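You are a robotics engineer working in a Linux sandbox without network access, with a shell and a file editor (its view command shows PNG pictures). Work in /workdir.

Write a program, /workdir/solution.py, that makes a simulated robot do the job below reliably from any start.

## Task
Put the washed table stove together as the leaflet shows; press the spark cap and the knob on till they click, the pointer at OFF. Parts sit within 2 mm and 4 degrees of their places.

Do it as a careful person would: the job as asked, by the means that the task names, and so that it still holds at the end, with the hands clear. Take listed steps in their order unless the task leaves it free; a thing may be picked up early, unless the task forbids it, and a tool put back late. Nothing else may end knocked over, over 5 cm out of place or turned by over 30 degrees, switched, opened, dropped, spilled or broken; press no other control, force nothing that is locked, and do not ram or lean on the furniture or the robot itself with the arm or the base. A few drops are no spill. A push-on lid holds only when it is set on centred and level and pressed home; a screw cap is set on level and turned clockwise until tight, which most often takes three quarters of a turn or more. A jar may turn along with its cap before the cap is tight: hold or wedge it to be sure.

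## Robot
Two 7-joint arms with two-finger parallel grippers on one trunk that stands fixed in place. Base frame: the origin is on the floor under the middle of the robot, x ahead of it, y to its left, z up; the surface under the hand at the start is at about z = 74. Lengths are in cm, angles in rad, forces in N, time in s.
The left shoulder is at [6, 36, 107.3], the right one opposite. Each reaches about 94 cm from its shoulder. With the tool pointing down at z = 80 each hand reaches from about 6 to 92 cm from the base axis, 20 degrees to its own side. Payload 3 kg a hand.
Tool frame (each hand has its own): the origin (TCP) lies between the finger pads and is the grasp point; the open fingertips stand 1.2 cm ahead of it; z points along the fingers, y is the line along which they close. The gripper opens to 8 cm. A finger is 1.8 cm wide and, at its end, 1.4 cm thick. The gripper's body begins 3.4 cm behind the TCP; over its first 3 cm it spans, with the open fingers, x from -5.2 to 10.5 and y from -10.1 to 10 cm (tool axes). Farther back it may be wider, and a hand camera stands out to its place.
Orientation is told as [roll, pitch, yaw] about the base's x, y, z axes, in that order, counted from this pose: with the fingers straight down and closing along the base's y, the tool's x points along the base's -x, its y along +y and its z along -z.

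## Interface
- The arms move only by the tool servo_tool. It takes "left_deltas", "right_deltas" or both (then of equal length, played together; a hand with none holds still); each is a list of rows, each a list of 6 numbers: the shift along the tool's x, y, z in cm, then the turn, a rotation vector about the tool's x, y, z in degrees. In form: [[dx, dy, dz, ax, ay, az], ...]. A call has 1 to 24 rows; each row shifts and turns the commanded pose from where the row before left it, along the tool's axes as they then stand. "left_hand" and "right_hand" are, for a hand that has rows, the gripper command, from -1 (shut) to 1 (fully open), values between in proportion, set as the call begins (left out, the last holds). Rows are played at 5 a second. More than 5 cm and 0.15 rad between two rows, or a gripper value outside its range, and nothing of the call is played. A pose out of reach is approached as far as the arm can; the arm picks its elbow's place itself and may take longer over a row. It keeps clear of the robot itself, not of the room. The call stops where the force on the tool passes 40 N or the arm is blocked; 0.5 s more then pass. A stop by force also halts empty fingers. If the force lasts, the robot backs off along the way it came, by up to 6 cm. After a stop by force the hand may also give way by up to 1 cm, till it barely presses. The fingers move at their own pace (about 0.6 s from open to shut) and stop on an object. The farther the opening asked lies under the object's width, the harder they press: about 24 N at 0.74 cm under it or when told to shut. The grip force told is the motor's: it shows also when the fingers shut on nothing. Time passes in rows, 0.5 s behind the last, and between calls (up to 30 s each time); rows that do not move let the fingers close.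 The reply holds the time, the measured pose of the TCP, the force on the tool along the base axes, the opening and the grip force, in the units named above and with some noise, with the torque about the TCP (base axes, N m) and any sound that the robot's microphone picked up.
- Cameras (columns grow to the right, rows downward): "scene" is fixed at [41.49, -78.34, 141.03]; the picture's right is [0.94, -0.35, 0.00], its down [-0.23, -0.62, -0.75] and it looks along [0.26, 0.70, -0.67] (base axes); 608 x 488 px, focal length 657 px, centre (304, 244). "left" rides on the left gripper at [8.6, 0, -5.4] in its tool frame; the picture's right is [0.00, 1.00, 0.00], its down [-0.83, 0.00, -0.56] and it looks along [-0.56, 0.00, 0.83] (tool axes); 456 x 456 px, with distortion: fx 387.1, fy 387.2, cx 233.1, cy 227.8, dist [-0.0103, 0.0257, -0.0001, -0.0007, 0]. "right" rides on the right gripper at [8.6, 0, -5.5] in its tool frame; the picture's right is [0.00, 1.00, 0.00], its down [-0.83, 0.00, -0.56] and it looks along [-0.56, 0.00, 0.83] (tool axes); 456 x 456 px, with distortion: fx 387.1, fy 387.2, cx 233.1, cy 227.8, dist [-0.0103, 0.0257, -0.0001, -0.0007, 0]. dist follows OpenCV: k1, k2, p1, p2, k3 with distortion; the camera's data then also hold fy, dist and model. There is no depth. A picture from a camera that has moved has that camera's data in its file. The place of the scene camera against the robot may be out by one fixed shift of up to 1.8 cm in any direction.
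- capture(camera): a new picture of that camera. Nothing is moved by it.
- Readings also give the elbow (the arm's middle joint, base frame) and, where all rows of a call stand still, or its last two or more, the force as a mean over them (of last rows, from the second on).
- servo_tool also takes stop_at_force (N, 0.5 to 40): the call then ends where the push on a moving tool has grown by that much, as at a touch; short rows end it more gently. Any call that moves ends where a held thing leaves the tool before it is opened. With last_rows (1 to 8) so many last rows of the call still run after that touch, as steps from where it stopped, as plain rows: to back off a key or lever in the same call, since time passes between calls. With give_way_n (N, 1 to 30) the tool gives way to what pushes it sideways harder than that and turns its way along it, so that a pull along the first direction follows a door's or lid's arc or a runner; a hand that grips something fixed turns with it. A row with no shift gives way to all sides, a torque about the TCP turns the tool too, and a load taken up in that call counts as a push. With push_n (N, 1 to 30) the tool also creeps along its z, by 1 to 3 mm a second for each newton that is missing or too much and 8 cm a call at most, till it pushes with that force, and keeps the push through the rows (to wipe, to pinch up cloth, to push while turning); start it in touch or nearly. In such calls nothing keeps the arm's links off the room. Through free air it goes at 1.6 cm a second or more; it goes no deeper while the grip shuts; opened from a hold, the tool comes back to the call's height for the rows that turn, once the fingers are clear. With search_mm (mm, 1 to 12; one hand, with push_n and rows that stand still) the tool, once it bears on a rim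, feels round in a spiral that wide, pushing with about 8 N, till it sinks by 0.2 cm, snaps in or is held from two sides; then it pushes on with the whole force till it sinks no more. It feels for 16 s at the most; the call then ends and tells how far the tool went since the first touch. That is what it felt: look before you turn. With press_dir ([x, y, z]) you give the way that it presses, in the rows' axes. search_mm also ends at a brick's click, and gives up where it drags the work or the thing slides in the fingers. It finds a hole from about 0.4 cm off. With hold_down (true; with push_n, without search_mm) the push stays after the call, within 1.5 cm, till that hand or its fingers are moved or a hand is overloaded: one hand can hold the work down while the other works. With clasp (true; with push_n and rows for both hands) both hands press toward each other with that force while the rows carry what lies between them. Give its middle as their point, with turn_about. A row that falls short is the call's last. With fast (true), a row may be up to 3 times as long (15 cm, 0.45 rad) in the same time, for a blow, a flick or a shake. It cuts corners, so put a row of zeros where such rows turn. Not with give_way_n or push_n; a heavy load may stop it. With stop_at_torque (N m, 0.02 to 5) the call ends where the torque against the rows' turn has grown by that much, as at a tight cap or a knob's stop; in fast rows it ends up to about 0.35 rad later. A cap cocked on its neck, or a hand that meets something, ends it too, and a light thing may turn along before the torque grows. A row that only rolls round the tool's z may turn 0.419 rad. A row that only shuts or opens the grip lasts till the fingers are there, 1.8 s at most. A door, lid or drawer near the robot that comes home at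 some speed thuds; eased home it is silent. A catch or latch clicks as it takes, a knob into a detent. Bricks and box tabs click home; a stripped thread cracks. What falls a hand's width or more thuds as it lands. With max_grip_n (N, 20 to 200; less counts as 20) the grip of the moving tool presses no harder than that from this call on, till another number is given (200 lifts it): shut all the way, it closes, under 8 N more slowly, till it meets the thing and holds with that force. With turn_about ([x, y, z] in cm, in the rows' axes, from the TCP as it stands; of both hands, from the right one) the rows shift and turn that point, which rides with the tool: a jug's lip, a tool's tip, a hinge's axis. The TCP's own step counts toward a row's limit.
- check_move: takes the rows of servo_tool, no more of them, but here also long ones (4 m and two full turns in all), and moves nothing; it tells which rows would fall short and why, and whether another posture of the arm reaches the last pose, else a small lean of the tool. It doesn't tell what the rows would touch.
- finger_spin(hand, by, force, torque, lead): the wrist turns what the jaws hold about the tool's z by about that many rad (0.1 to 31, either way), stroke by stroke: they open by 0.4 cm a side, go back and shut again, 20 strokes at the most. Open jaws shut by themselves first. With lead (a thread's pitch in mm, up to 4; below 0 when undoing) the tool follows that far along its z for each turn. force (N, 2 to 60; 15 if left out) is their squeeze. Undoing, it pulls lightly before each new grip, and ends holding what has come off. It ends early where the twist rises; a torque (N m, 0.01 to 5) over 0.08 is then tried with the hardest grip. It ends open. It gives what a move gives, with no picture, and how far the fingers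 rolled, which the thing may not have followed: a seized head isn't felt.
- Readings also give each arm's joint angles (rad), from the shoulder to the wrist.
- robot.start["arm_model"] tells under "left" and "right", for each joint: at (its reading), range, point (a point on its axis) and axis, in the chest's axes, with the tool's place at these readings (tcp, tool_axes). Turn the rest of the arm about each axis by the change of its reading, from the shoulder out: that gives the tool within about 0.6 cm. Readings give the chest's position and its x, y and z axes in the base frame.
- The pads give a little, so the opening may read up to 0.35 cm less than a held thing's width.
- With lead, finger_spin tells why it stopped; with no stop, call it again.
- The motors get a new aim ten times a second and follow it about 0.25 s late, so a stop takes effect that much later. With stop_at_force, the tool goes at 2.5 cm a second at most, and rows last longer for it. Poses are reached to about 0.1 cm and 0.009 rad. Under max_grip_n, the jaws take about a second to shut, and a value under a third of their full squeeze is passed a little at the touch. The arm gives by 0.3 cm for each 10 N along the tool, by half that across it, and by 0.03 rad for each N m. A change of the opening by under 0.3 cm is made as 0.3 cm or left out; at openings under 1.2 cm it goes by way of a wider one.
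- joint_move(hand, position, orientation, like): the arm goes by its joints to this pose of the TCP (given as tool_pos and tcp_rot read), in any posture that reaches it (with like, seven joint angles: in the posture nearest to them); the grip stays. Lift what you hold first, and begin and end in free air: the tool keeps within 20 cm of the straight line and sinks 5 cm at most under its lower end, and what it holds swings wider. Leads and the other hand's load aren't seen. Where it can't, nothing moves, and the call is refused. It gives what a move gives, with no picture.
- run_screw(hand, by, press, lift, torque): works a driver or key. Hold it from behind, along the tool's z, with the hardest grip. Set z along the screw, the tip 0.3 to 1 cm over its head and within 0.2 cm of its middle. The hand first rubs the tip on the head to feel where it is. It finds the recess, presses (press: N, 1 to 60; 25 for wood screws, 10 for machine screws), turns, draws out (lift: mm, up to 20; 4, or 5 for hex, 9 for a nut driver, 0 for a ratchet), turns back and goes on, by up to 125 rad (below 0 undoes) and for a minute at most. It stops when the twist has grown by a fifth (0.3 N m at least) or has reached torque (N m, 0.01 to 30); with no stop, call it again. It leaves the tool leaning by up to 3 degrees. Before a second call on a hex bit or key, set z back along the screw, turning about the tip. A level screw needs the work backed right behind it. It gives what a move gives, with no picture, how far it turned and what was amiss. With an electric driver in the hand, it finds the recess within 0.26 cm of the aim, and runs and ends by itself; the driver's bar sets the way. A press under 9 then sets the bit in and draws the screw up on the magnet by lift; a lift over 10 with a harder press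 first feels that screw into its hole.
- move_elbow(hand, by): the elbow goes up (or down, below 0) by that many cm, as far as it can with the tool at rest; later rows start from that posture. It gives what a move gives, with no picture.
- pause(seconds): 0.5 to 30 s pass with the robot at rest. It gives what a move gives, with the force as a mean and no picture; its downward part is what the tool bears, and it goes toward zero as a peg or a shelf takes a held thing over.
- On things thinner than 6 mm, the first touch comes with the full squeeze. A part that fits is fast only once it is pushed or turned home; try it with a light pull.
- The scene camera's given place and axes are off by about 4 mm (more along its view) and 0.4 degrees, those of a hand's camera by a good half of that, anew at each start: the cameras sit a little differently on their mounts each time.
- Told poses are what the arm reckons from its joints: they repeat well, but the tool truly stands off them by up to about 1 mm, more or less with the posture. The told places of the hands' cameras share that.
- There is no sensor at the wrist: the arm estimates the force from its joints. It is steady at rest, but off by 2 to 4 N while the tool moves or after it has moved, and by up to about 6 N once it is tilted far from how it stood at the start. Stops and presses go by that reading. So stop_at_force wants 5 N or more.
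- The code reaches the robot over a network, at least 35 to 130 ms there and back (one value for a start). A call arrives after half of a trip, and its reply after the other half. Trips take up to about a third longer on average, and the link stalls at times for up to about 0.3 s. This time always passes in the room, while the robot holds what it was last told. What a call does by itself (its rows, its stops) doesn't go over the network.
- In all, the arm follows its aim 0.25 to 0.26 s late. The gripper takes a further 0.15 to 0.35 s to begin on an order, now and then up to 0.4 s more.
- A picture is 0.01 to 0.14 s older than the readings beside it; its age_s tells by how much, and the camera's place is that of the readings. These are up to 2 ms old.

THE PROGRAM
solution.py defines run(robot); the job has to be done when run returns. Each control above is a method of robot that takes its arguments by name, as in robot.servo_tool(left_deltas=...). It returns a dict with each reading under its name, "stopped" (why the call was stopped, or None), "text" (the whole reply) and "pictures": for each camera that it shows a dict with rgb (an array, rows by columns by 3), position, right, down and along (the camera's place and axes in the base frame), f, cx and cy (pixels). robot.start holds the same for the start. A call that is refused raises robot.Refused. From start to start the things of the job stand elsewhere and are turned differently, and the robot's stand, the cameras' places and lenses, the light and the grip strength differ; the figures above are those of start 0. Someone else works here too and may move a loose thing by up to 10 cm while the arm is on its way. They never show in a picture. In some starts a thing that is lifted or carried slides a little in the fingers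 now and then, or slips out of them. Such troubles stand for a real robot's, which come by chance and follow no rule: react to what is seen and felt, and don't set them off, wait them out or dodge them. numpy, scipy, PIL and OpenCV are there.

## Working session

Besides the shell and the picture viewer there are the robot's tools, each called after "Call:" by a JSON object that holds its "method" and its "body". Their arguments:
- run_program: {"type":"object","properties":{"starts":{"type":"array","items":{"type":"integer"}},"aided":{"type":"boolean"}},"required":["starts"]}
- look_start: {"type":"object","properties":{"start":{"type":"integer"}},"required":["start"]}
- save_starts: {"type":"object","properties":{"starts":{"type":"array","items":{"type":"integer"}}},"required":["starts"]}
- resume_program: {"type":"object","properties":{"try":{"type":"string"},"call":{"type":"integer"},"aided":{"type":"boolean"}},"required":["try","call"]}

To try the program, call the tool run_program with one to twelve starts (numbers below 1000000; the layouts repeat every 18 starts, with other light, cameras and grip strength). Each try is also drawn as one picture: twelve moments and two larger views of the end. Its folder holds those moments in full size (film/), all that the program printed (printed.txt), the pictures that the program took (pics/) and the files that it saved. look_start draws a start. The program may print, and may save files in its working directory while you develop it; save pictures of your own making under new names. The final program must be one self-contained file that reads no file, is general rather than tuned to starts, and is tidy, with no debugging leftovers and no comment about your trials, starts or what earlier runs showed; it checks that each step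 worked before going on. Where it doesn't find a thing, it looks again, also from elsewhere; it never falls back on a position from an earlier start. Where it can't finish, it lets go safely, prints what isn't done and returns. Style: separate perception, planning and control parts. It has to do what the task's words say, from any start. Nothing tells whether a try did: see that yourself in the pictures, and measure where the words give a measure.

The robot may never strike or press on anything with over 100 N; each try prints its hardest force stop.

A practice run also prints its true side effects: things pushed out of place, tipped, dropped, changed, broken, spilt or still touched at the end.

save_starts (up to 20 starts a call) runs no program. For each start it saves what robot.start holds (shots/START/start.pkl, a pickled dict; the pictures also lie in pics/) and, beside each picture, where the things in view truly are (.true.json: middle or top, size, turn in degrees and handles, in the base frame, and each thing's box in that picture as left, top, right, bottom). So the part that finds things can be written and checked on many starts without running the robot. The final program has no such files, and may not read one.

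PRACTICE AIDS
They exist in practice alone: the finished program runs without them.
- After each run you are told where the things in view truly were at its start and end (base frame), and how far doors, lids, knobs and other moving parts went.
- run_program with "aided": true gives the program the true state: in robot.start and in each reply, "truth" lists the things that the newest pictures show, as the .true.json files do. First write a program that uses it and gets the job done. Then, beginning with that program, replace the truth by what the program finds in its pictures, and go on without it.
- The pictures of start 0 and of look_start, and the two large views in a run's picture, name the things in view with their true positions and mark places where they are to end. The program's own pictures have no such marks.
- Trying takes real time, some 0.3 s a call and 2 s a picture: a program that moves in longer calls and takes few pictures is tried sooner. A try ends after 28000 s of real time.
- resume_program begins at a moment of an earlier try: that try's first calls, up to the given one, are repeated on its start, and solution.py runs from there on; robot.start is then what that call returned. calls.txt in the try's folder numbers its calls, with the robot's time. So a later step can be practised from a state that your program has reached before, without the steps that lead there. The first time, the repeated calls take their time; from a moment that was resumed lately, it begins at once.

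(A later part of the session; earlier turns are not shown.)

View /workdir/dev/scenes0.png

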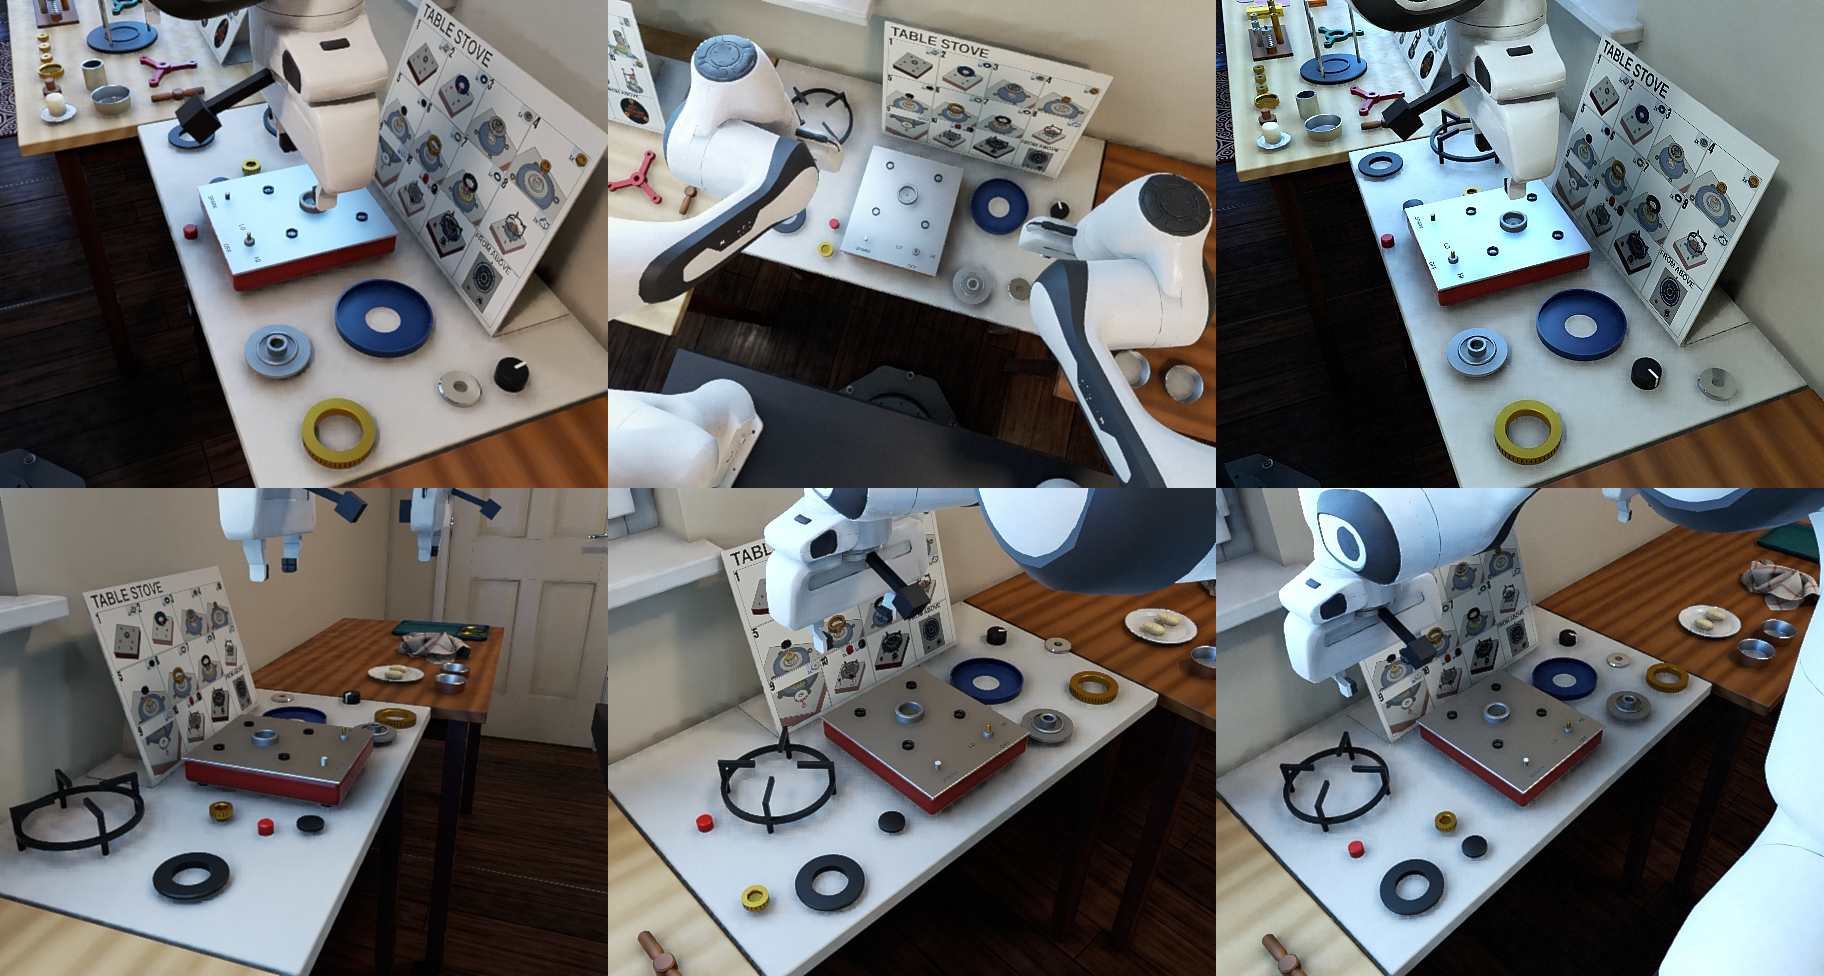

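```bash
cd /workdir; cat > dev/tab.py <<'E'
import json,pickle,glob,sys
import numpy as np
T={}
for s in range(18):
    d={}
    for c in ['scene','left','right']:
        for t in json.load(open(f'shots/{s}/pics/000_{c}.true.json'))['things']:
            d[t['name']]=t
    T[s]=d
names=sorted({n for d in T.values() for n in d})
for n in names:
    print(n)
    for s in T:
        if n in T[s]:
            t=T[s][n]; print('  ',s,t['centre'],t['size'],t['yaw'],t['tilt'],t['foot_top_z'], {k:v for k,v in t.items() if k not in('name','centre','size','yaw','tilt','foot_top_z','box')})
for s in range(18):
    st=pickle.load(open(f'shots/{s}/start.pkl','rb'))
    print(s,st['left_tool_pos'],st['left_tcp_rot'],st['right_tool_pos'],st['right_tcp_rot'],st['pictures']['scene']['position'],st['pictures']['scene']['f'],st['pictures']['left']['f'],st['pictures']['left']['rgb'].shape)
E
python3 dev/tab.py
```

```text
black flame ring
   0 [58.9, 28.3, 74.5] [8.8, 8.8, 1.1] -32.0 0 [74.0, 75.1] {}
   1 [50.6, 36.5, 74.5] [8.8, 8.8, 1.1] -34.0 0 [74.0, 75.1] {}
   2 [50.2, 28.3, 74.5] [8.8, 8.8, 1.1] -130.0 0 [74.0, 75.1] {}
   3 [66.8, 37.2, 74.5] [8.8, 8.8, 1.1] 8.0 0 [74.0, 75.1] {}
   4 [56.5, 28.5, 74.5] [8.8, 8.8, 1.1] 89.0 0 [74.0, 75.1] {}
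   5 [47.5, 41.9, 74.5] [8.8, 8.8, 1.1] -173.0 0 [74.0, 75.1] {}
   6 [54.6, 28.7, 74.5] [8.8, 8.8, 1.1] -73.0 0 [74.0, 75.1] {}
   7 [56.0, 30.6, 74.5] [8.8, 8.8, 1.1] -167.0 0 [74.0, 75.1] {}
   8 [43.4, 56.4, 74.5] [8.8, 8.8, 1.1] -166.0 0 [74.0, 75.1] {}
   9 [59.0, 36.9, 74.5] [8.8, 8.8, 1.1] -135.0 0 [74.0, 75.1] {}
   10 [53.1, 47.5, 74.5] [8.8, 8.8, 1.1] -10.0 0 [74.0, 75.1] {}
   11 [59.8, 40.4, 74.5] [8.8, 8.8, 1.1] -20.0 0 [74.0, 75.1] {}
   12 [51.3, 43.5, 74.5] [8.8, 8.8, 1.1] 122.0 0 [74.0, 75.1] {}
   13 [50.5, 49.0, 74.5] [8.8, 8.8, 1.1] 24.0 0 [74.0, 75.1] {}
   14 [58.7, 36.7, 74.5] [8.8, 8.8, 1.1] -155.0 0 [74.0, 75.1] {}
   15 [58.1, 30.3, 74.5] [8.8, 8.8, 1.1] 76.0 0 [74.0, 75.1] {}
   16 [48.1, 37.8, 74.5] [8.8, 8.8, 1.1] -13.0 0 [74.0, 75.1] {}
   17 [67.9, 42.7, 74.5] [8.8, 8.8, 1.1] -25.0 0 [74.0, 75.1] {}
blue spill dish
   0 [73.1, -25.1, 74.7] [13.2, 13.2, 1.4] -96.0 0 [74.0, 75.4] {}
   1 [65.4, -9.4, 74.7] [13.2, 13.2, 1.4] -96.0 0 [74.0, 75.4] {}
   2 [68.8, -24.5, 74.7] [13.2, 13.2, 1.4] -95.0 0 [74.0, 75.4] {}
   3 [74.3, -15.5, 74.7] [13.2, 13.2, 1.4] -87.0 0 [74.0, 75.4] {}
   4 [73.1, -19.9, 74.7] [13.2, 13.2, 1.4] -90.0 0 [74.0, 75.4] {}
   5 [62.7, -10.3, 74.7] [13.2, 13.2, 1.4] -89.0 0 [74.0, 75.4] {}
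   6 [68.9, -20.8, 74.7] [13.2, 13.2, 1.4] -97.0 0 [74.0, 75.4] {}
   7 [74.8, -16.1, 74.7] [13.2, 13.2, 1.4] -91.0 0 [74.0, 75.4] {}
   8 [58.6, -3.0, 74.7] [13.2, 13.2, 1.4] -93.0 0 [74.0, 75.4] {}
   9 [68.8, -15.8, 74.7] [13.2, 13.2, 1.4] 173.0 0 [74.0, 75.4] {}
   10 [64.9, -8.9, 74.7] [13.2, 13.2, 1.4] -90.0 0 [74.0, 75.4] {}
   11 [73.8, -14.5, 74.7] [13.2, 13.2, 1.4] -86.0 0 [74.0, 75.4] {}
   12 [64.6, -8.5, 74.7] [13.2, 13.2, 1.4] -83.0 0 [74.0, 75.4] {}
   13 [65.1, -12.1, 74.7] [13.2, 13.2, 1.4] -91.0 0 [74.0, 75.4] {}
   14 [71.1, -16.6, 74.7] [13.2, 13.2, 1.4] -91.0 0 [74.0, 75.4] {}
   15 [69.1, -23.5, 74.7] [13.2, 13.2, 1.4] -87.0 0 [74.0, 75.4] {}
   16 [67.3, -16.9, 74.7] [13.2, 13.2, 1.4] -92.0 0 [74.0, 75.4] {}
   17 [73.5, -10.6, 74.7] [13.2, 13.2, 1.4] -89.0 0 [74.0, 75.4] {}
burner body
   0 [57.6, -26.2, 75.4] [8.4, 8.4, 2.9] -134.0 0 [74.0, 76.9] {}
   1 [46.2, -7.7, 75.4] [8.4, 8.4, 2.9] -87.0 0 [74.0, 76.9] {}
   2 [52.8, -24.6, 75.4] [8.4, 8.4, 2.9] -177.0 0 [74.0, 76.9] {}
   3 [57.2, -12.7, 75.4] [8.4, 8.4, 2.9] -87.0 0 [74.0, 76.9] {}
   4 [57.1, -16.7, 75.4] [8.4, 8.4, 2.9] 157.0 0 [74.0, 76.9] {}
   5 [47.8, -10.9, 75.4] [8.4, 8.4, 2.9] -17.0 0 [74.0, 76.9] {}
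   6 [54.6, -19.5, 75.4] [8.4, 8.4, 2.9] -68.0 0 [74.0, 76.9] {}
   7 [59.7, -15.2, 75.4] [8.4, 8.4, 2.9] 81.0 0 [74.0, 76.9] {}
   8 [44.4, -2.8, 75.4] [8.4, 8.4, 2.9] -85.0 0 [74.0, 76.9] {}
   9 [53.6, -12.4, 75.4] [8.4, 8.4, 2.9] -84.0 0 [74.0, 76.9] {}
   10 [44.1, -7.4, 75.4] [8.4, 8.4, 2.9] 47.0 0 [74.0, 76.9] {}
   11 [58.8, -12.0, 75.4] [8.4, 8.4, 2.9] 128.0 0 [74.0, 76.9] {}
   12 [49.3, -7.7, 75.4] [8.4, 8.4, 2.9] 174.0 0 [74.0, 76.9] {}
   13 [44.1, -9.7, 75.4] [8.4, 8.4, 2.9] 116.0 0 [74.0, 76.9] {}
   14 [51.4, -10.6, 75.4] [8.4, 8.4, 2.9] -87.0 0 [74.0, 76.9] {}
   15 [51.7, -21.4, 75.4] [8.4, 8.4, 2.9] -94.0 0 [74.0, 76.9] {}
   16 [52.0, -12.3, 75.4] [8.4, 8.4, 2.9] -166.0 0 [74.0, 76.9] {}
   17 [57.5, -6.4, 75.4] [8.4, 8.4, 2.9] -82.0 0 [74.0, 76.9] {}
chrome bezel
   0 [77.0, -38.7, 74.3] [5.2, 5.2, 0.7] -82.0 0 [74.0, 74.7] {}
   1 [48.2, -18.1, 74.3] [5.2, 5.2, 0.7] 88.0 0 [74.0, 74.7] {}
   2 [81.4, -40.7, 74.3] [5.2, 5.2, 0.7] 92.0 0 [74.0, 74.7] {}
   3 [82.3, -29.1, 74.3] [5.2, 5.2, 0.7] -29.0 0 [74.0, 74.7] {}
   4 [72.0, -39.5, 74.3] [5.2, 5.2, 0.7] -84.0 0 [74.0, 74.7] {}
   5 [58.7, -23.5, 74.3] [5.2, 5.2, 0.7] -109.0 0 [74.0, 74.7] {}
   6 [63.2, -39.5, 74.3] [5.2, 5.2, 0.7] -144.0 0 [74.0, 74.7] {}
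   7 [67.8, -31.3, 74.3] [5.2, 5.2, 0.7] 105.0 0 [74.0, 74.7] {}
   8 [40.8, -12.5, 74.3] [5.2, 5.2, 0.7] 151.0 0 [74.0, 74.7] {}
   9 [66.4, -29.8, 74.3] [5.2, 5.2, 0.7] -1.0 0 [74.0, 74.7] {}
   10 [64.3, -24.6, 74.3] [5.2, 5.2, 0.7] -91.0 0 [74.0, 74.7] {}
   11 [76.7, -32.4, 74.3] [5.2, 5.2, 0.7] -36.0 0 [74.0, 74.7] {}
   12 [56.7, -22.2, 74.3] [5.2, 5.2, 0.7] -80.0 0 [74.0, 74.7] {}
   13 [58.6, -24.7, 74.3] [5.2, 5.2, 0.7] -91.0 0 [74.0, 74.7] {}
   14 [56.5, -34.9, 74.3] [5.2, 5.2, 0.7] -118.0 0 [74.0, 74.7] {}
   15 [67.2, -36.2, 74.3] [5.2, 5.2, 0.7] 168.0 0 [74.0, 74.7] {}
   16 [70.0, -33.1, 74.3] [5.2, 5.2, 0.7] -28.0 0 [74.0, 74.7] {}
   17 [67.4, -22.9, 74.3] [5.2, 5.2, 0.7] 102.0 0 [74.0, 74.7] {}
coconut cham-cham
   4 [61.8, -57.2, 75.5] [4.6, 2.4, 2.0] -180.0 0 [74.5, 76.5] {}
   5 [51.8, -47.2, 75.5] [4.6, 2.4, 2.0] -180.0 0 [74.5, 76.5] {}
   6 [56.8, -57.3, 75.5] [4.6, 2.4, 2.0] -180.0 0 [74.5, 76.5] {}
   8 [46.8, -42.2, 75.5] [4.6, 2.4, 2.0] -180.0 0 [74.5, 76.5] {}
   10 [51.8, -52.7, 75.5] [4.6, 2.4, 2.0] -180.0 0 [74.5, 76.5] {}
   12 [51.8, -47.2, 75.5] [4.6, 2.4, 2.0] -180.0 0 [74.5, 76.5] {}
   15 [56.8, -67.7, 75.5] [4.6, 2.4, 2.0] -180.0 0 [74.5, 76.5] {}
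   17 [61.8, -52.7, 75.5] [4.6, 2.4, 2.0] -180.0 0 [74.5, 76.5] {}
dough roll
   11 [36.3, 55.3, 76.4] [3.4, 3.3, 3.8] -90.0 0 [74.5, 78.3] {}
large brass crown
   0 [60.5, -39.5, 74.7] [8.4, 8.4, 1.5] 108.0 0 [74.0, 75.5] {}
   1 [47.5, -27.9, 74.7] [8.4, 8.4, 1.5] -67.0 0 [74.0, 75.5] {}
   2 [54.7, -38.7, 74.7] [8.4, 8.4, 1.5] 96.0 0 [74.0, 75.5] {}
   3 [55.4, -23.2, 74.7] [8.4, 8.4, 1.5] -88.0 0 [74.0, 75.5] {}
   4 [58.6, -32.1, 74.7] [8.4, 8.4, 1.5] 151.0 0 [74.0, 75.5] {}
   5 [47.5, -24.4, 74.7] [8.4, 8.4, 1.5] -124.0 0 [74.0, 75.5] {}
   6 [52.6, -32.6, 74.7] [8.4, 8.4, 1.5] -69.0 0 [74.0, 75.5] {}
   7 [57.5, -28.1, 74.7] [8.4, 8.4, 1.5] 76.0 0 [74.0, 75.5] {}
   8 [40.4, -23.0, 74.7] [8.4, 8.4, 1.5] -68.0 0 [74.0, 75.5] {}
   9 [51.4, -24.7, 74.7] [8.4, 8.4, 1.5] 130.0 0 [74.0, 75.5] {}
   10 [49.7, -22.1, 74.7] [8.4, 8.4, 1.5] 31.0 0 [74.0, 75.5] {}
   11 [61.1, -28.4, 74.7] [8.4, 8.4, 1.5] 86.0 0 [74.0, 75.5] {}
   12 [47.1, -23.5, 74.7] [8.4, 8.4, 1.5] 84.0 0 [74.0, 75.5] {}
   13 [48.2, -22.6, 74.7] [8.4, 8.4, 1.5] -167.0 0 [74.0, 75.5] {}
   14 [51.1, -23.7, 74.7] [8.4, 8.4, 1.5] 110.0 0 [74.0, 75.5] {}
   15 [54.4, -39.2, 74.7] [8.4, 8.4, 1.5] -141.0 0 [74.0, 75.5] {}
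   16 [52.5, -26.8, 74.7] [8.4, 8.4, 1.5] 78.0 0 [74.0, 75.5] {}
   17 [54.8, -20.0, 74.7] [8.4, 8.4, 1.5] 145.0 0 [74.0, 75.5] {}
pan support
   0 [80.3, 24.2, 77.0] [16.4, 16.4, 6.1] 87.0 0 [74.0, 80.1] {}
   1 [73.9, 36.3, 77.0] [16.4, 16.4, 6.1] 9.0 0 [74.0, 80.1] {}
   2 [68.9, 28.7, 77.0] [16.4, 16.4, 6.1] -20.0 0 [74.0, 80.1] {}
   3 [86.4, 32.2, 77.0] [16.4, 16.4, 6.1] -166.0 0 [74.0, 80.1] {}
   4 [74.9, 23.4, 77.0] [16.4, 16.4, 6.1] -90.0 0 [74.0, 80.1] {}
   5 [70.3, 38.2, 77.0] [16.4, 16.4, 6.1] -95.0 0 [74.0, 80.1] {}
   6 [73.2, 26.7, 77.0] [16.4, 16.4, 6.1] -14.0 0 [74.0, 80.1] {}
   7 [83.4, 32.8, 77.0] [16.4, 16.4, 6.1] 155.0 0 [74.0, 80.1] {}
   8 [56.6, 38.8, 77.0] [16.4, 16.4, 6.1] -85.0 0 [74.0, 80.1] {}
   9 [76.6, 31.9, 77.0] [16.4, 16.4, 6.1] 11.0 0 [74.0, 80.1] {}
   10 [60.4, 32.2, 77.0] [16.4, 16.4, 6.1] 2.0 0 [74.0, 80.1] {}
   11 [78.9, 31.4, 77.0] [16.4, 16.4, 6.1] 84.0 0 [74.0, 80.1] {}
   12 [74.4, 46.0, 77.0] [16.4, 16.4, 6.1] -123.0 0 [74.0, 80.1] {}
   13 [69.8, 39.2, 77.0] [16.4, 16.4, 6.1] 34.0 0 [74.0, 80.1] {}
   14 [81.1, 31.8, 77.0] [16.4, 16.4, 6.1] 80.0 0 [74.0, 80.1] {}
   15 [77.6, 22.6, 77.0] [16.4, 16.4, 6.1] -146.0 0 [74.0, 80.1] {}
   16 [76.8, 36.5, 77.0] [16.4, 16.4, 6.1] -140.0 0 [74.0, 80.1] {}
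   17 [85.9, 35.6, 77.0] [16.4, 16.4, 6.1] 3.0 0 [74.0, 80.1] {}
press handle
   1 [49.8, 59.3, 74.8] [11.0, 2.4, 1.7] -180.0 0 [74.0, 75.7] {}
   4 [59.8, 49.3, 74.8] [11.0, 2.4, 1.7] -180.0 0 [74.0, 75.7] {}
   5 [49.8, 59.3, 74.8] [11.0, 2.4, 1.7] -180.0 0 [74.0, 75.7] {}
   6 [54.8, 49.3, 74.8] [11.0, 2.4, 1.7] -180.0 0 [74.0, 75.7] {}
   8 [44.8, 64.3, 74.8] [11.0, 2.4, 1.7] -180.0 0 [74.0, 75.7] {}
   9 [54.8, 54.3, 74.8] [11.0, 2.4, 1.7] -180.0 0 [74.0, 75.7] {}
   11 [59.8, 54.3, 74.8] [11.0, 2.4, 1.7] -180.0 0 [74.0, 75.7] {}
   12 [49.8, 59.3, 74.8] [11.0, 2.4, 1.7] -180.0 0 [74.0, 75.7] {}
   14 [54.8, 54.3, 74.8] [11.0, 2.4, 1.7] -180.0 0 [74.0, 75.7] {}
   16 [54.8, 54.3, 74.8] [11.0, 2.4, 1.7] -180.0 0 [74.0, 75.7] {}
red spark cap
   0 [52.5, 1.2, 74.8] [2.2, 2.2, 1.6] 92.0 0 [74.0, 75.6] {}
   1 [51.4, 25.4, 74.8] [2.2, 2.2, 1.6] -157.0 0 [74.0, 75.6] {}
   2 [46.4, 4.3, 74.8] [2.2, 2.2, 1.6] -104.0 0 [74.0, 75.6] {}
   3 [63.0, 24.5, 74.8] [2.2, 2.2, 1.6] -99.0 0 [74.0, 75.6] {}
   4 [76.3, 34.9, 74.8] [2.2, 2.2, 1.6] -112.0 0 [74.0, 75.6] {}
   5 [58.4, 43.4, 74.8] [2.2, 2.2, 1.6] -33.0 0 [74.0, 75.6] {}
   6 [46.6, 0.6, 74.8] [2.2, 2.2, 1.6] 19.0 0 [74.0, 75.6] {}
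   7 [56.2, 21.5, 74.8] [2.2, 2.2, 1.6] 92.0 0 [74.0, 75.6] {}
   8 [63.6, 51.8, 74.8] [2.2, 2.2, 1.6] -173.0 0 [74.0, 75.6] {}
   9 [47.3, 35.3, 74.8] [2.2, 2.2, 1.6] -111.0 0 [74.0, 75.6] {}
   10 [49.1, 39.1, 74.8] [2.2, 2.2, 1.6] -85.0 0 [74.0, 75.6] {}
   11 [60.7, 22.4, 74.8] [2.2, 2.2, 1.6] 148.0 0 [74.0, 75.6] {}
   13 [47.7, 39.7, 74.8] [2.2, 2.2, 1.6] -69.0 0 [74.0, 75.6] {}
   14 [57.9, 22.3, 74.8] [2.2, 2.2, 1.6] -26.0 0 [74.0, 75.6] {}
   15 [55.9, 21.7, 74.8] [2.2, 2.2, 1.6] -90.0 0 [74.0, 75.6] {}
   16 [46.7, 10.8, 74.8] [2.2, 2.2, 1.6] -51.0 0 [74.0, 75.6] {}
   17 [64.0, 28.1, 74.8] [2.2, 2.2, 1.6] -146.0 0 [74.0, 75.6] {}
small brass crown
   0 [66.2, 13.8, 75.0] [3.3, 3.3, 2.0] -85.0 0 [74.0, 76.0] {}
   1 [45.1, 25.3, 75.0] [3.3, 3.3, 2.0] -92.0 0 [74.0, 76.0] {}
   2 [63.7, 11.3, 75.0] [3.3, 3.3, 2.0] 64.0 0 [74.0, 76.0] {}
   3 [70.1, 23.6, 75.0] [3.3, 3.3, 2.0] 74.0 0 [74.0, 76.0] {}
   4 [60.2, 37.1, 75.0] [3.3, 3.3, 2.0] 60.0 0 [74.0, 76.0] {}
   5 [52.1, 31.5, 75.0] [3.3, 3.3, 2.0] 126.0 0 [74.0, 76.0] {}
   6 [56.8, 18.5, 75.0] [3.3, 3.3, 2.0] -86.0 0 [74.0, 76.0] {}
   7 [65.7, 26.9, 75.0] [3.3, 3.3, 2.0] -97.0 0 [74.0, 76.0] {}
   8 [69.6, 37.8, 75.0] [3.3, 3.3, 2.0] -21.0 0 [74.0, 76.0] {}
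   9 [55.5, 24.0, 75.0] [3.3, 3.3, 2.0] -161.0 0 [74.0, 76.0] {}
   10 [45.7, 31.9, 75.0] [3.3, 3.3, 2.0] 83.0 0 [74.0, 76.0] {}
   11 [65.2, 30.3, 75.0] [3.3, 3.3, 2.0] 155.0 0 [74.0, 76.0] {}
   12 [54.4, 25.8, 75.0] [3.3, 3.3, 2.0] 12.0 0 [74.0, 76.0] {}
   13 [47.6, 34.6, 75.0] [3.3, 3.3, 2.0] -90.0 0 [74.0, 76.0] {}
   14 [54.7, 27.4, 75.0] [3.3, 3.3, 2.0] -88.0 0 [74.0, 76.0] {}
   15 [62.1, 17.9, 75.0] [3.3, 3.3, 2.0] -87.0 0 [74.0, 76.0] {}
   16 [71.1, 20.9, 75.0] [3.3, 3.3, 2.0] -60.0 0 [74.0, 76.0] {}
   17 [70.0, 26.3, 75.0] [3.3, 3.3, 2.0] 116.0 0 [74.0, 76.0] {}
small flame disc
   0 [60.0, 11.3, 74.6] [3.8, 3.8, 1.2] 5.0 0 [74.0, 75.2] {}
   1 [59.5, 47.1, 74.6] [3.8, 3.8, 1.2] 96.0 0 [74.0, 75.2] {}
   2 [52.8, 12.2, 74.6] [3.8, 3.8, 1.2] -124.0 0 [74.0, 75.2] {}
   3 [57.6, 21.7, 74.6] [3.8, 3.8, 1.2] -76.0 0 [74.0, 75.2] {}
   4 [58.8, 15.9, 74.6] [3.8, 3.8, 1.2] -95.0 0 [74.0, 75.2] {}
   5 [46.0, 31.4, 74.6] [3.8, 3.8, 1.2] 101.0 0 [74.0, 75.2] {}
   6 [50.2, 16.7, 74.6] [3.8, 3.8, 1.2] -138.0 0 [74.0, 75.2] {}
   7 [67.1, 42.5, 74.6] [3.8, 3.8, 1.2] 117.0 0 [74.0, 75.2] {}
   8 [40.7, 35.3, 74.6] [3.8, 3.8, 1.2] -124.0 0 [74.0, 75.2] {}
   9 [48.2, 21.1, 74.6] [3.8, 3.8, 1.2] -60.0 0 [74.0, 75.2] {}
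   10 [43.1, 38.4, 74.6] [3.8, 3.8, 1.2] -156.0 0 [74.0, 75.2] {}
   11 [52.6, 21.6, 74.6] [3.8, 3.8, 1.2] -14.0 0 [74.0, 75.2] {}
   12 [60.4, 26.1, 74.6] [3.8, 3.8, 1.2] 156.0 0 [74.0, 75.2] {}
   13 [50.4, 28.8, 74.6] [3.8, 3.8, 1.2] -146.0 0 [74.0, 75.2] {}
   14 [66.3, 23.4, 74.6] [3.8, 3.8, 1.2] -101.0 0 [74.0, 75.2] {}
   15 [52.9, 12.9, 74.6] [3.8, 3.8, 1.2] -135.0 0 [74.0, 75.2] {}
   16 [52.9, 24.4, 74.6] [3.8, 3.8, 1.2] 25.0 0 [74.0, 75.2] {}
   17 [54.1, 33.1, 74.6] [3.8, 3.8, 1.2] -142.0 0 [74.0, 75.2] {}
steel katori bowl
   1 [37.8, -43.5, 75.4] [7.6, 7.4, 2.8] 90.0 0 [74.0, 76.8] {}
   3 [47.8, -48.5, 75.4] [7.6, 7.4, 2.8] 90.0 0 [74.0, 76.8] {}
   4 [47.8, -53.5, 75.4] [7.6, 7.4, 2.8] 90.0 0 [74.0, 76.8] {}
   5 [37.8, -43.5, 75.4] [7.6, 7.4, 2.8] 90.0 0 [74.0, 76.8] {}
   6 [42.8, -53.5, 75.4] [7.6, 7.4, 2.8] 90.0 0 [74.0, 76.8] {}
   7 [47.8, -48.5, 75.4] [7.6, 7.4, 2.8] 90.0 0 [74.0, 76.8] {}
   8 [32.8, -38.5, 75.4] [7.6, 7.4, 2.8] 90.0 0 [74.0, 76.8] {}
   10 [37.8, -43.5, 75.4] [7.6, 7.4, 2.8] 90.0 0 [74.0, 76.8] {}
   14 [42.8, -48.5, 75.4] [7.6, 7.4, 2.8] 90.0 0 [74.0, 76.8] {}
   15 [42.8, -58.5, 75.4] [7.6, 7.4, 2.8] 90.0 0 [74.0, 76.8] {}
   16 [42.8, -48.5, 75.4] [7.6, 7.4, 2.8] 90.0 0 [74.0, 76.8] {}
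   17 [47.8, -43.5, 75.4] [7.6, 7.4, 2.8] 90.0 0 [74.0, 76.8] {}
steel noodle bowl
   9 [41.8, 55.3, 75.4] [7.6, 7.4, 2.8] -90.0 0 [74.0, 76.8] {}
   11 [46.8, 55.3, 75.4] [7.6, 7.4, 2.8] -90.0 0 [74.0, 76.8] {}
   14 [41.8, 55.3, 75.4] [7.6, 7.4, 2.8] -90.0 0 [74.0, 76.8] {}
stove knob
   0 [83.7, -39.4, 75.1] [4.0, 4.0, 2.2] 99.0 0 [74.0, 76.2] {}
   1 [67.9, -22.8, 75.1] [4.0, 4.0, 2.2] 119.0 0 [74.0, 76.2] {}
   2 [73.0, -36.2, 75.1] [4.0, 4.0, 2.2] 12.0 0 [74.0, 76.2] {}
   3 [67.1, -32.4, 75.1] [4.0, 4.0, 2.2] 159.0 0 [74.0, 76.2] {}
   4 [81.8, -32.7, 75.1] [4.0, 4.0, 2.2] -34.0 0 [74.0, 76.2] {}
   5 [71.4, -22.2, 75.1] [4.0, 4.0, 2.2] -74.0 0 [74.0, 76.2] {}
   6 [73.7, -35.3, 75.1] [4.0, 4.0, 2.2] 82.0 0 [74.0, 76.2] {}
   7 [81.7, -29.2, 75.1] [4.0, 4.0, 2.2] 51.0 0 [74.0, 76.2] {}
   8 [61.3, -15.5, 75.1] [4.0, 4.0, 2.2] -85.0 0 [74.0, 76.2] {}
   9 [80.6, -29.0, 75.1] [4.0, 4.0, 2.2] 102.0 0 [74.0, 76.2] {}
   10 [71.4, -24.6, 75.1] [4.0, 4.0, 2.2] 47.0 0 [74.0, 76.2] {}
   11 [93.6, -28.5, 75.1] [4.0, 4.0, 2.2] -112.0 0 [74.0, 76.2] {}
   12 [82.9, -24.5, 75.1] [4.0, 4.0, 2.2] -100.0 0 [74.0, 76.2] {}
   13 [80.1, -22.7, 75.1] [4.0, 4.0, 2.2] -133.0 0 [74.0, 76.2] {}
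   14 [60.4, -25.4, 75.1] [4.0, 4.0, 2.2] 178.0 0 [74.0, 76.2] {}
   15 [75.2, -39.7, 75.1] [4.0, 4.0, 2.2] 25.0 0 [74.0, 76.2] {}
   16 [86.0, -29.1, 75.1] [4.0, 4.0, 2.2] -95.0 0 [74.0, 76.2] {}
   17 [83.6, -25.1, 75.1] [4.0, 4.0, 2.2] 176.0 0 [74.0, 76.2] {}
stove leaflet
   0 [91.4, -12.0, 88.7] [42.0, 12.6, 29.3] -90.0 0 [74.0, 103.3] {}
   1 [81.9, 0.5, 88.7] [42.0, 12.6, 29.3] -90.0 0 [74.0, 103.3] {}
   2 [85.5, -12.1, 88.7] [42.0, 12.6, 29.3] -88.0 0 [74.0, 103.3] {}
   3 [91.1, -2.1, 88.7] [42.0, 12.6, 29.3] -88.0 0 [74.0, 103.3] {}
   4 [91.8, -4.5, 88.7] [42.0, 12.6, 29.3] -89.0 0 [74.0, 103.3] {}
   5 [80.3, 4.7, 88.7] [42.0, 12.6, 29.3] -88.0 0 [74.0, 103.3] {}
   6 [85.0, -10.3, 88.7] [42.0, 12.6, 29.3] -89.0 0 [74.0, 103.3] {}
   7 [90.3, -3.0, 88.7] [42.0, 12.6, 29.3] -88.0 0 [74.0, 103.3] {}
   8 [76.4, 8.0, 88.7] [42.0, 12.6, 29.3] -90.0 0 [74.0, 103.3] {}
   9 [84.9, -0.3, 88.7] [42.0, 12.6, 29.3] -90.0 0 [74.0, 103.3] {}
   10 [81.4, 5.3, 88.7] [42.0, 12.6, 29.3] -89.0 0 [74.0, 103.3] {}
   11 [90.5, -0.7, 88.7] [42.0, 12.6, 29.3] -91.0 0 [74.0, 103.3] {}
   12 [81.3, 3.7, 88.7] [42.0, 12.6, 29.3] -89.0 0 [74.0, 103.3] {}
   13 [80.7, 4.0, 88.7] [42.0, 12.6, 29.3] -92.0 0 [74.0, 103.3] {}
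   15 [86.4, -12.0, 88.7] [42.0, 12.6, 29.3] -90.0 0 [74.0, 103.3] {}
   17 [90.9, 2.4, 88.7] [42.0, 12.6, 29.3] -91.0 0 [74.0, 103.3] {}
sweets plate
   4 [61.8, -60.0, 74.8] [14.0, 14.0, 1.6] 90.0 0 [74.0, 75.6] {}
   5 [51.8, -50.0, 74.8] [14.0, 14.0, 1.6] 90.0 0 [74.0, 75.6] {}
   6 [56.8, -60.0, 74.8] [14.0, 14.0, 1.6] 90.0 0 [74.0, 75.6] {}
   8 [46.8, -45.0, 74.8] [14.0, 14.0, 1.6] 90.0 0 [74.0, 75.6] {}
   10 [51.8, -50.0, 74.8] [14.0, 14.0, 1.6] 90.0 0 [74.0, 75.6] {}
   11 [61.8, -55.0, 74.8] [14.0, 14.0, 1.6] 90.0 0 [74.0, 75.6] {}
   15 [56.8, -65.0, 74.8] [14.0, 14.0, 1.6] 90.0 0 [74.0, 75.6] {}
   17 [61.8, -50.0, 74.8] [14.0, 14.0, 1.6] 90.0 0 [74.0, 75.6] {}
table stove
   0 [68.5, -4.0, 77.5] [21.2, 26.6, 7.0] -90.0 0 [74.0, 81.0] {}
   1 [58.5, 11.0, 77.5] [21.2, 26.6, 7.0] -90.0 0 [74.0, 81.0] {}
   2 [63.5, -4.0, 77.5] [21.2, 26.6, 7.0] -90.0 0 [74.0, 81.0] {}
   3 [68.5, 6.0, 77.5] [21.2, 26.6, 7.0] -90.0 0 [74.0, 81.0] {}
   4 [68.5, 1.0, 77.5] [21.2, 26.6, 7.0] -90.0 0 [74.0, 81.0] {}
   5 [58.5, 11.0, 77.5] [21.2, 26.6, 7.0] -90.0 0 [74.0, 81.0] {}
   6 [63.5, 1.0, 77.5] [21.2, 26.6, 7.0] -90.0 0 [74.0, 81.0] {}
   7 [68.5, 6.0, 77.5] [21.2, 26.6, 7.0] -90.0 0 [74.0, 81.0] {}
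   8 [53.5, 16.0, 77.5] [21.2, 26.6, 7.0] -90.0 0 [74.0, 81.0] {}
   9 [63.5, 6.0, 77.5] [21.2, 26.6, 7.0] -90.0 0 [74.0, 81.0] {}
   10 [58.5, 11.0, 77.5] [21.2, 26.6, 7.0] -90.0 0 [74.0, 81.0] {}
   11 [68.5, 6.0, 77.5] [21.2, 26.6, 7.0] -90.0 0 [74.0, 81.0] {}
   12 [58.5, 11.0, 77.5] [21.2, 26.6, 7.0] -90.0 0 [74.0, 81.0] {}
   13 [58.5, 11.0, 77.5] [21.2, 26.6, 7.0] -90.0 0 [74.0, 81.0] {}
   14 [63.5, 6.0, 77.5] [21.2, 26.6, 7.0] -90.0 0 [74.0, 81.0] {}
   15 [63.5, -4.0, 77.5] [21.2, 26.6, 7.0] -90.0 0 [74.0, 81.0] {}
   16 [63.5, 6.0, 77.5] [21.2, 26.6, 7.0] -90.0 0 [74.0, 81.0] {}
   17 [68.5, 11.0, 77.5] [21.2, 26.6, 7.0] -90.0 0 [74.0, 81.0] {}
0 [52.62, 12.29, 106.92] [0.0, 0.0, 0.003] [59.39, -31.27, 106.83] [0.0, 0.002, 0.0] [ 41.49 -78.34 141.03] 656.7 387.1 (456, 456, 3)
1 [53.84, 29.5, 103.84] [0.0, 0.0, 0.0] [49.12, -19.85, 106.45] [0.0, 0.0, 0.002] [ 28.89   0.36 179.69] 481.3 387.1 (456, 456, 3)
2 [67.32, 10.77, 103.61] [0.0, 0.0, -0.002] [55.15, -28.55, 108.37] [0.0, 0.0, 0.0] [ 35.86 -81.01 143.3 ] 636.0 387.1 (456, 456, 3)
3 [63.09, 18.99, 107.82] [0.0, 0.0, 0.0] [50.25, -17.83, 107.44] [0.0, 0.0, 0.0] [ 35.96  86.08 114.87] 575.7 387.1 (456, 456, 3)
4 [63.75, 16.45, 103.82] [0.0, 0.0, 0.002] [58.15, -29.42, 104.3] [0.0, 0.0, 0.002] [ 11.2   57.25 142.11] 666.4 387.1 (456, 456, 3)
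5 [60.07, 32.9, 100.4] [0.0, 0.002, 0.0] [58.92, -24.13, 106.3] [0.0, 0.0, 0.002] [  7.42  66.02 142.9 ] 568.0 387.1 (456, 456, 3)
6 [48.33, 18.65, 101.5] [0.0, 0.0, 0.0] [57.52, -29.08, 101.75] [0.0, 0.002, -0.002] [ 18.62  58.79 193.35] 670.4 387.1 (456, 456, 3)
7 [54.86, 27.21, 109.23] [0.0, 0.0, 0.0] [63.4, -26.94, 110.58] [0.0, 0.0, 0.0] [ 30.86  -3.08 176.24] 538.9 387.1 (456, 456, 3)
8 [54.82, 36.81, 105.07] [0.0, 0.0, 0.0] [50.74, -10.66, 101.27] [-0.001, 0.002, 0.002] [ -2.8   94.04 112.2 ] 612.9 387.1 (456, 456, 3)
9 [50.56, 23.2, 100.28] [0.0, 0.0, 0.0] [48.58, -19.88, 110.71] [0.0, 0.0, -0.002] [ -0.38 -51.77 136.69] 647.0 387.1 (456, 456, 3)
10 [48.82, 19.98, 105.97] [-0.002, 0.0, 0.002] [55.78, -20.46, 102.01] [0.0, 0.0, 0.0] [ -5.46  74.67 138.51] 670.4 387.1 (456, 456, 3)
11 [57.03, 25.68, 100.78] [0.0, 0.0, 0.002] [64.22, -23.66, 104.62] [0.0, 0.001, 0.0] [ 24.69 -76.53 109.84] 559.6 387.1 (456, 456, 3)
12 [59.41, 29.38, 102.89] [0.0, 0.0, 0.0] [63.27, -19.2, 106.22] [0.0, 0.0, 0.002] [ 25.95  25.49 186.05] 498.6 387.1 (456, 456, 3)
13 [51.5, 22.57, 109.82] [0.0, 0.0, 0.002] [51.66, -13.54, 103.71] [0.0, 0.0, 0.0] [  8.79 -54.77 194.97] 670.4 387.1 (456, 456, 3)
14 [47.19, 24.13, 105.45] [0.0, 0.002, 0.0] [48.72, -22.4, 108.97] [0.0, 0.0, 0.0] [ 28.68 102.06 157.79] 670.4 387.1 (456, 456, 3)
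15 [52.31, 9.31, 105.28] [0.002, 0.0, 0.0] [61.29, -33.28, 102.91] [-0.002, 0.002, 0.0] [ 23.6   87.92 167.82] 670.4 387.1 (456, 456, 3)
16 [58.22, 28.7, 108.88] [0.0, 0.0, 0.0] [52.25, -24.07, 109.98] [0.0, 0.0, 0.002] [ 32.29  -1.29 183.07] 530.7 387.1 (456, 456, 3)
17 [51.81, 28.96, 103.48] [0.0, 0.0, 0.0] [63.3, -20.33, 101.95] [0.0, 0.0, 0.002] [ -5.83 137.43 175.54] 670.4 387.1 (456, 456, 3)
```

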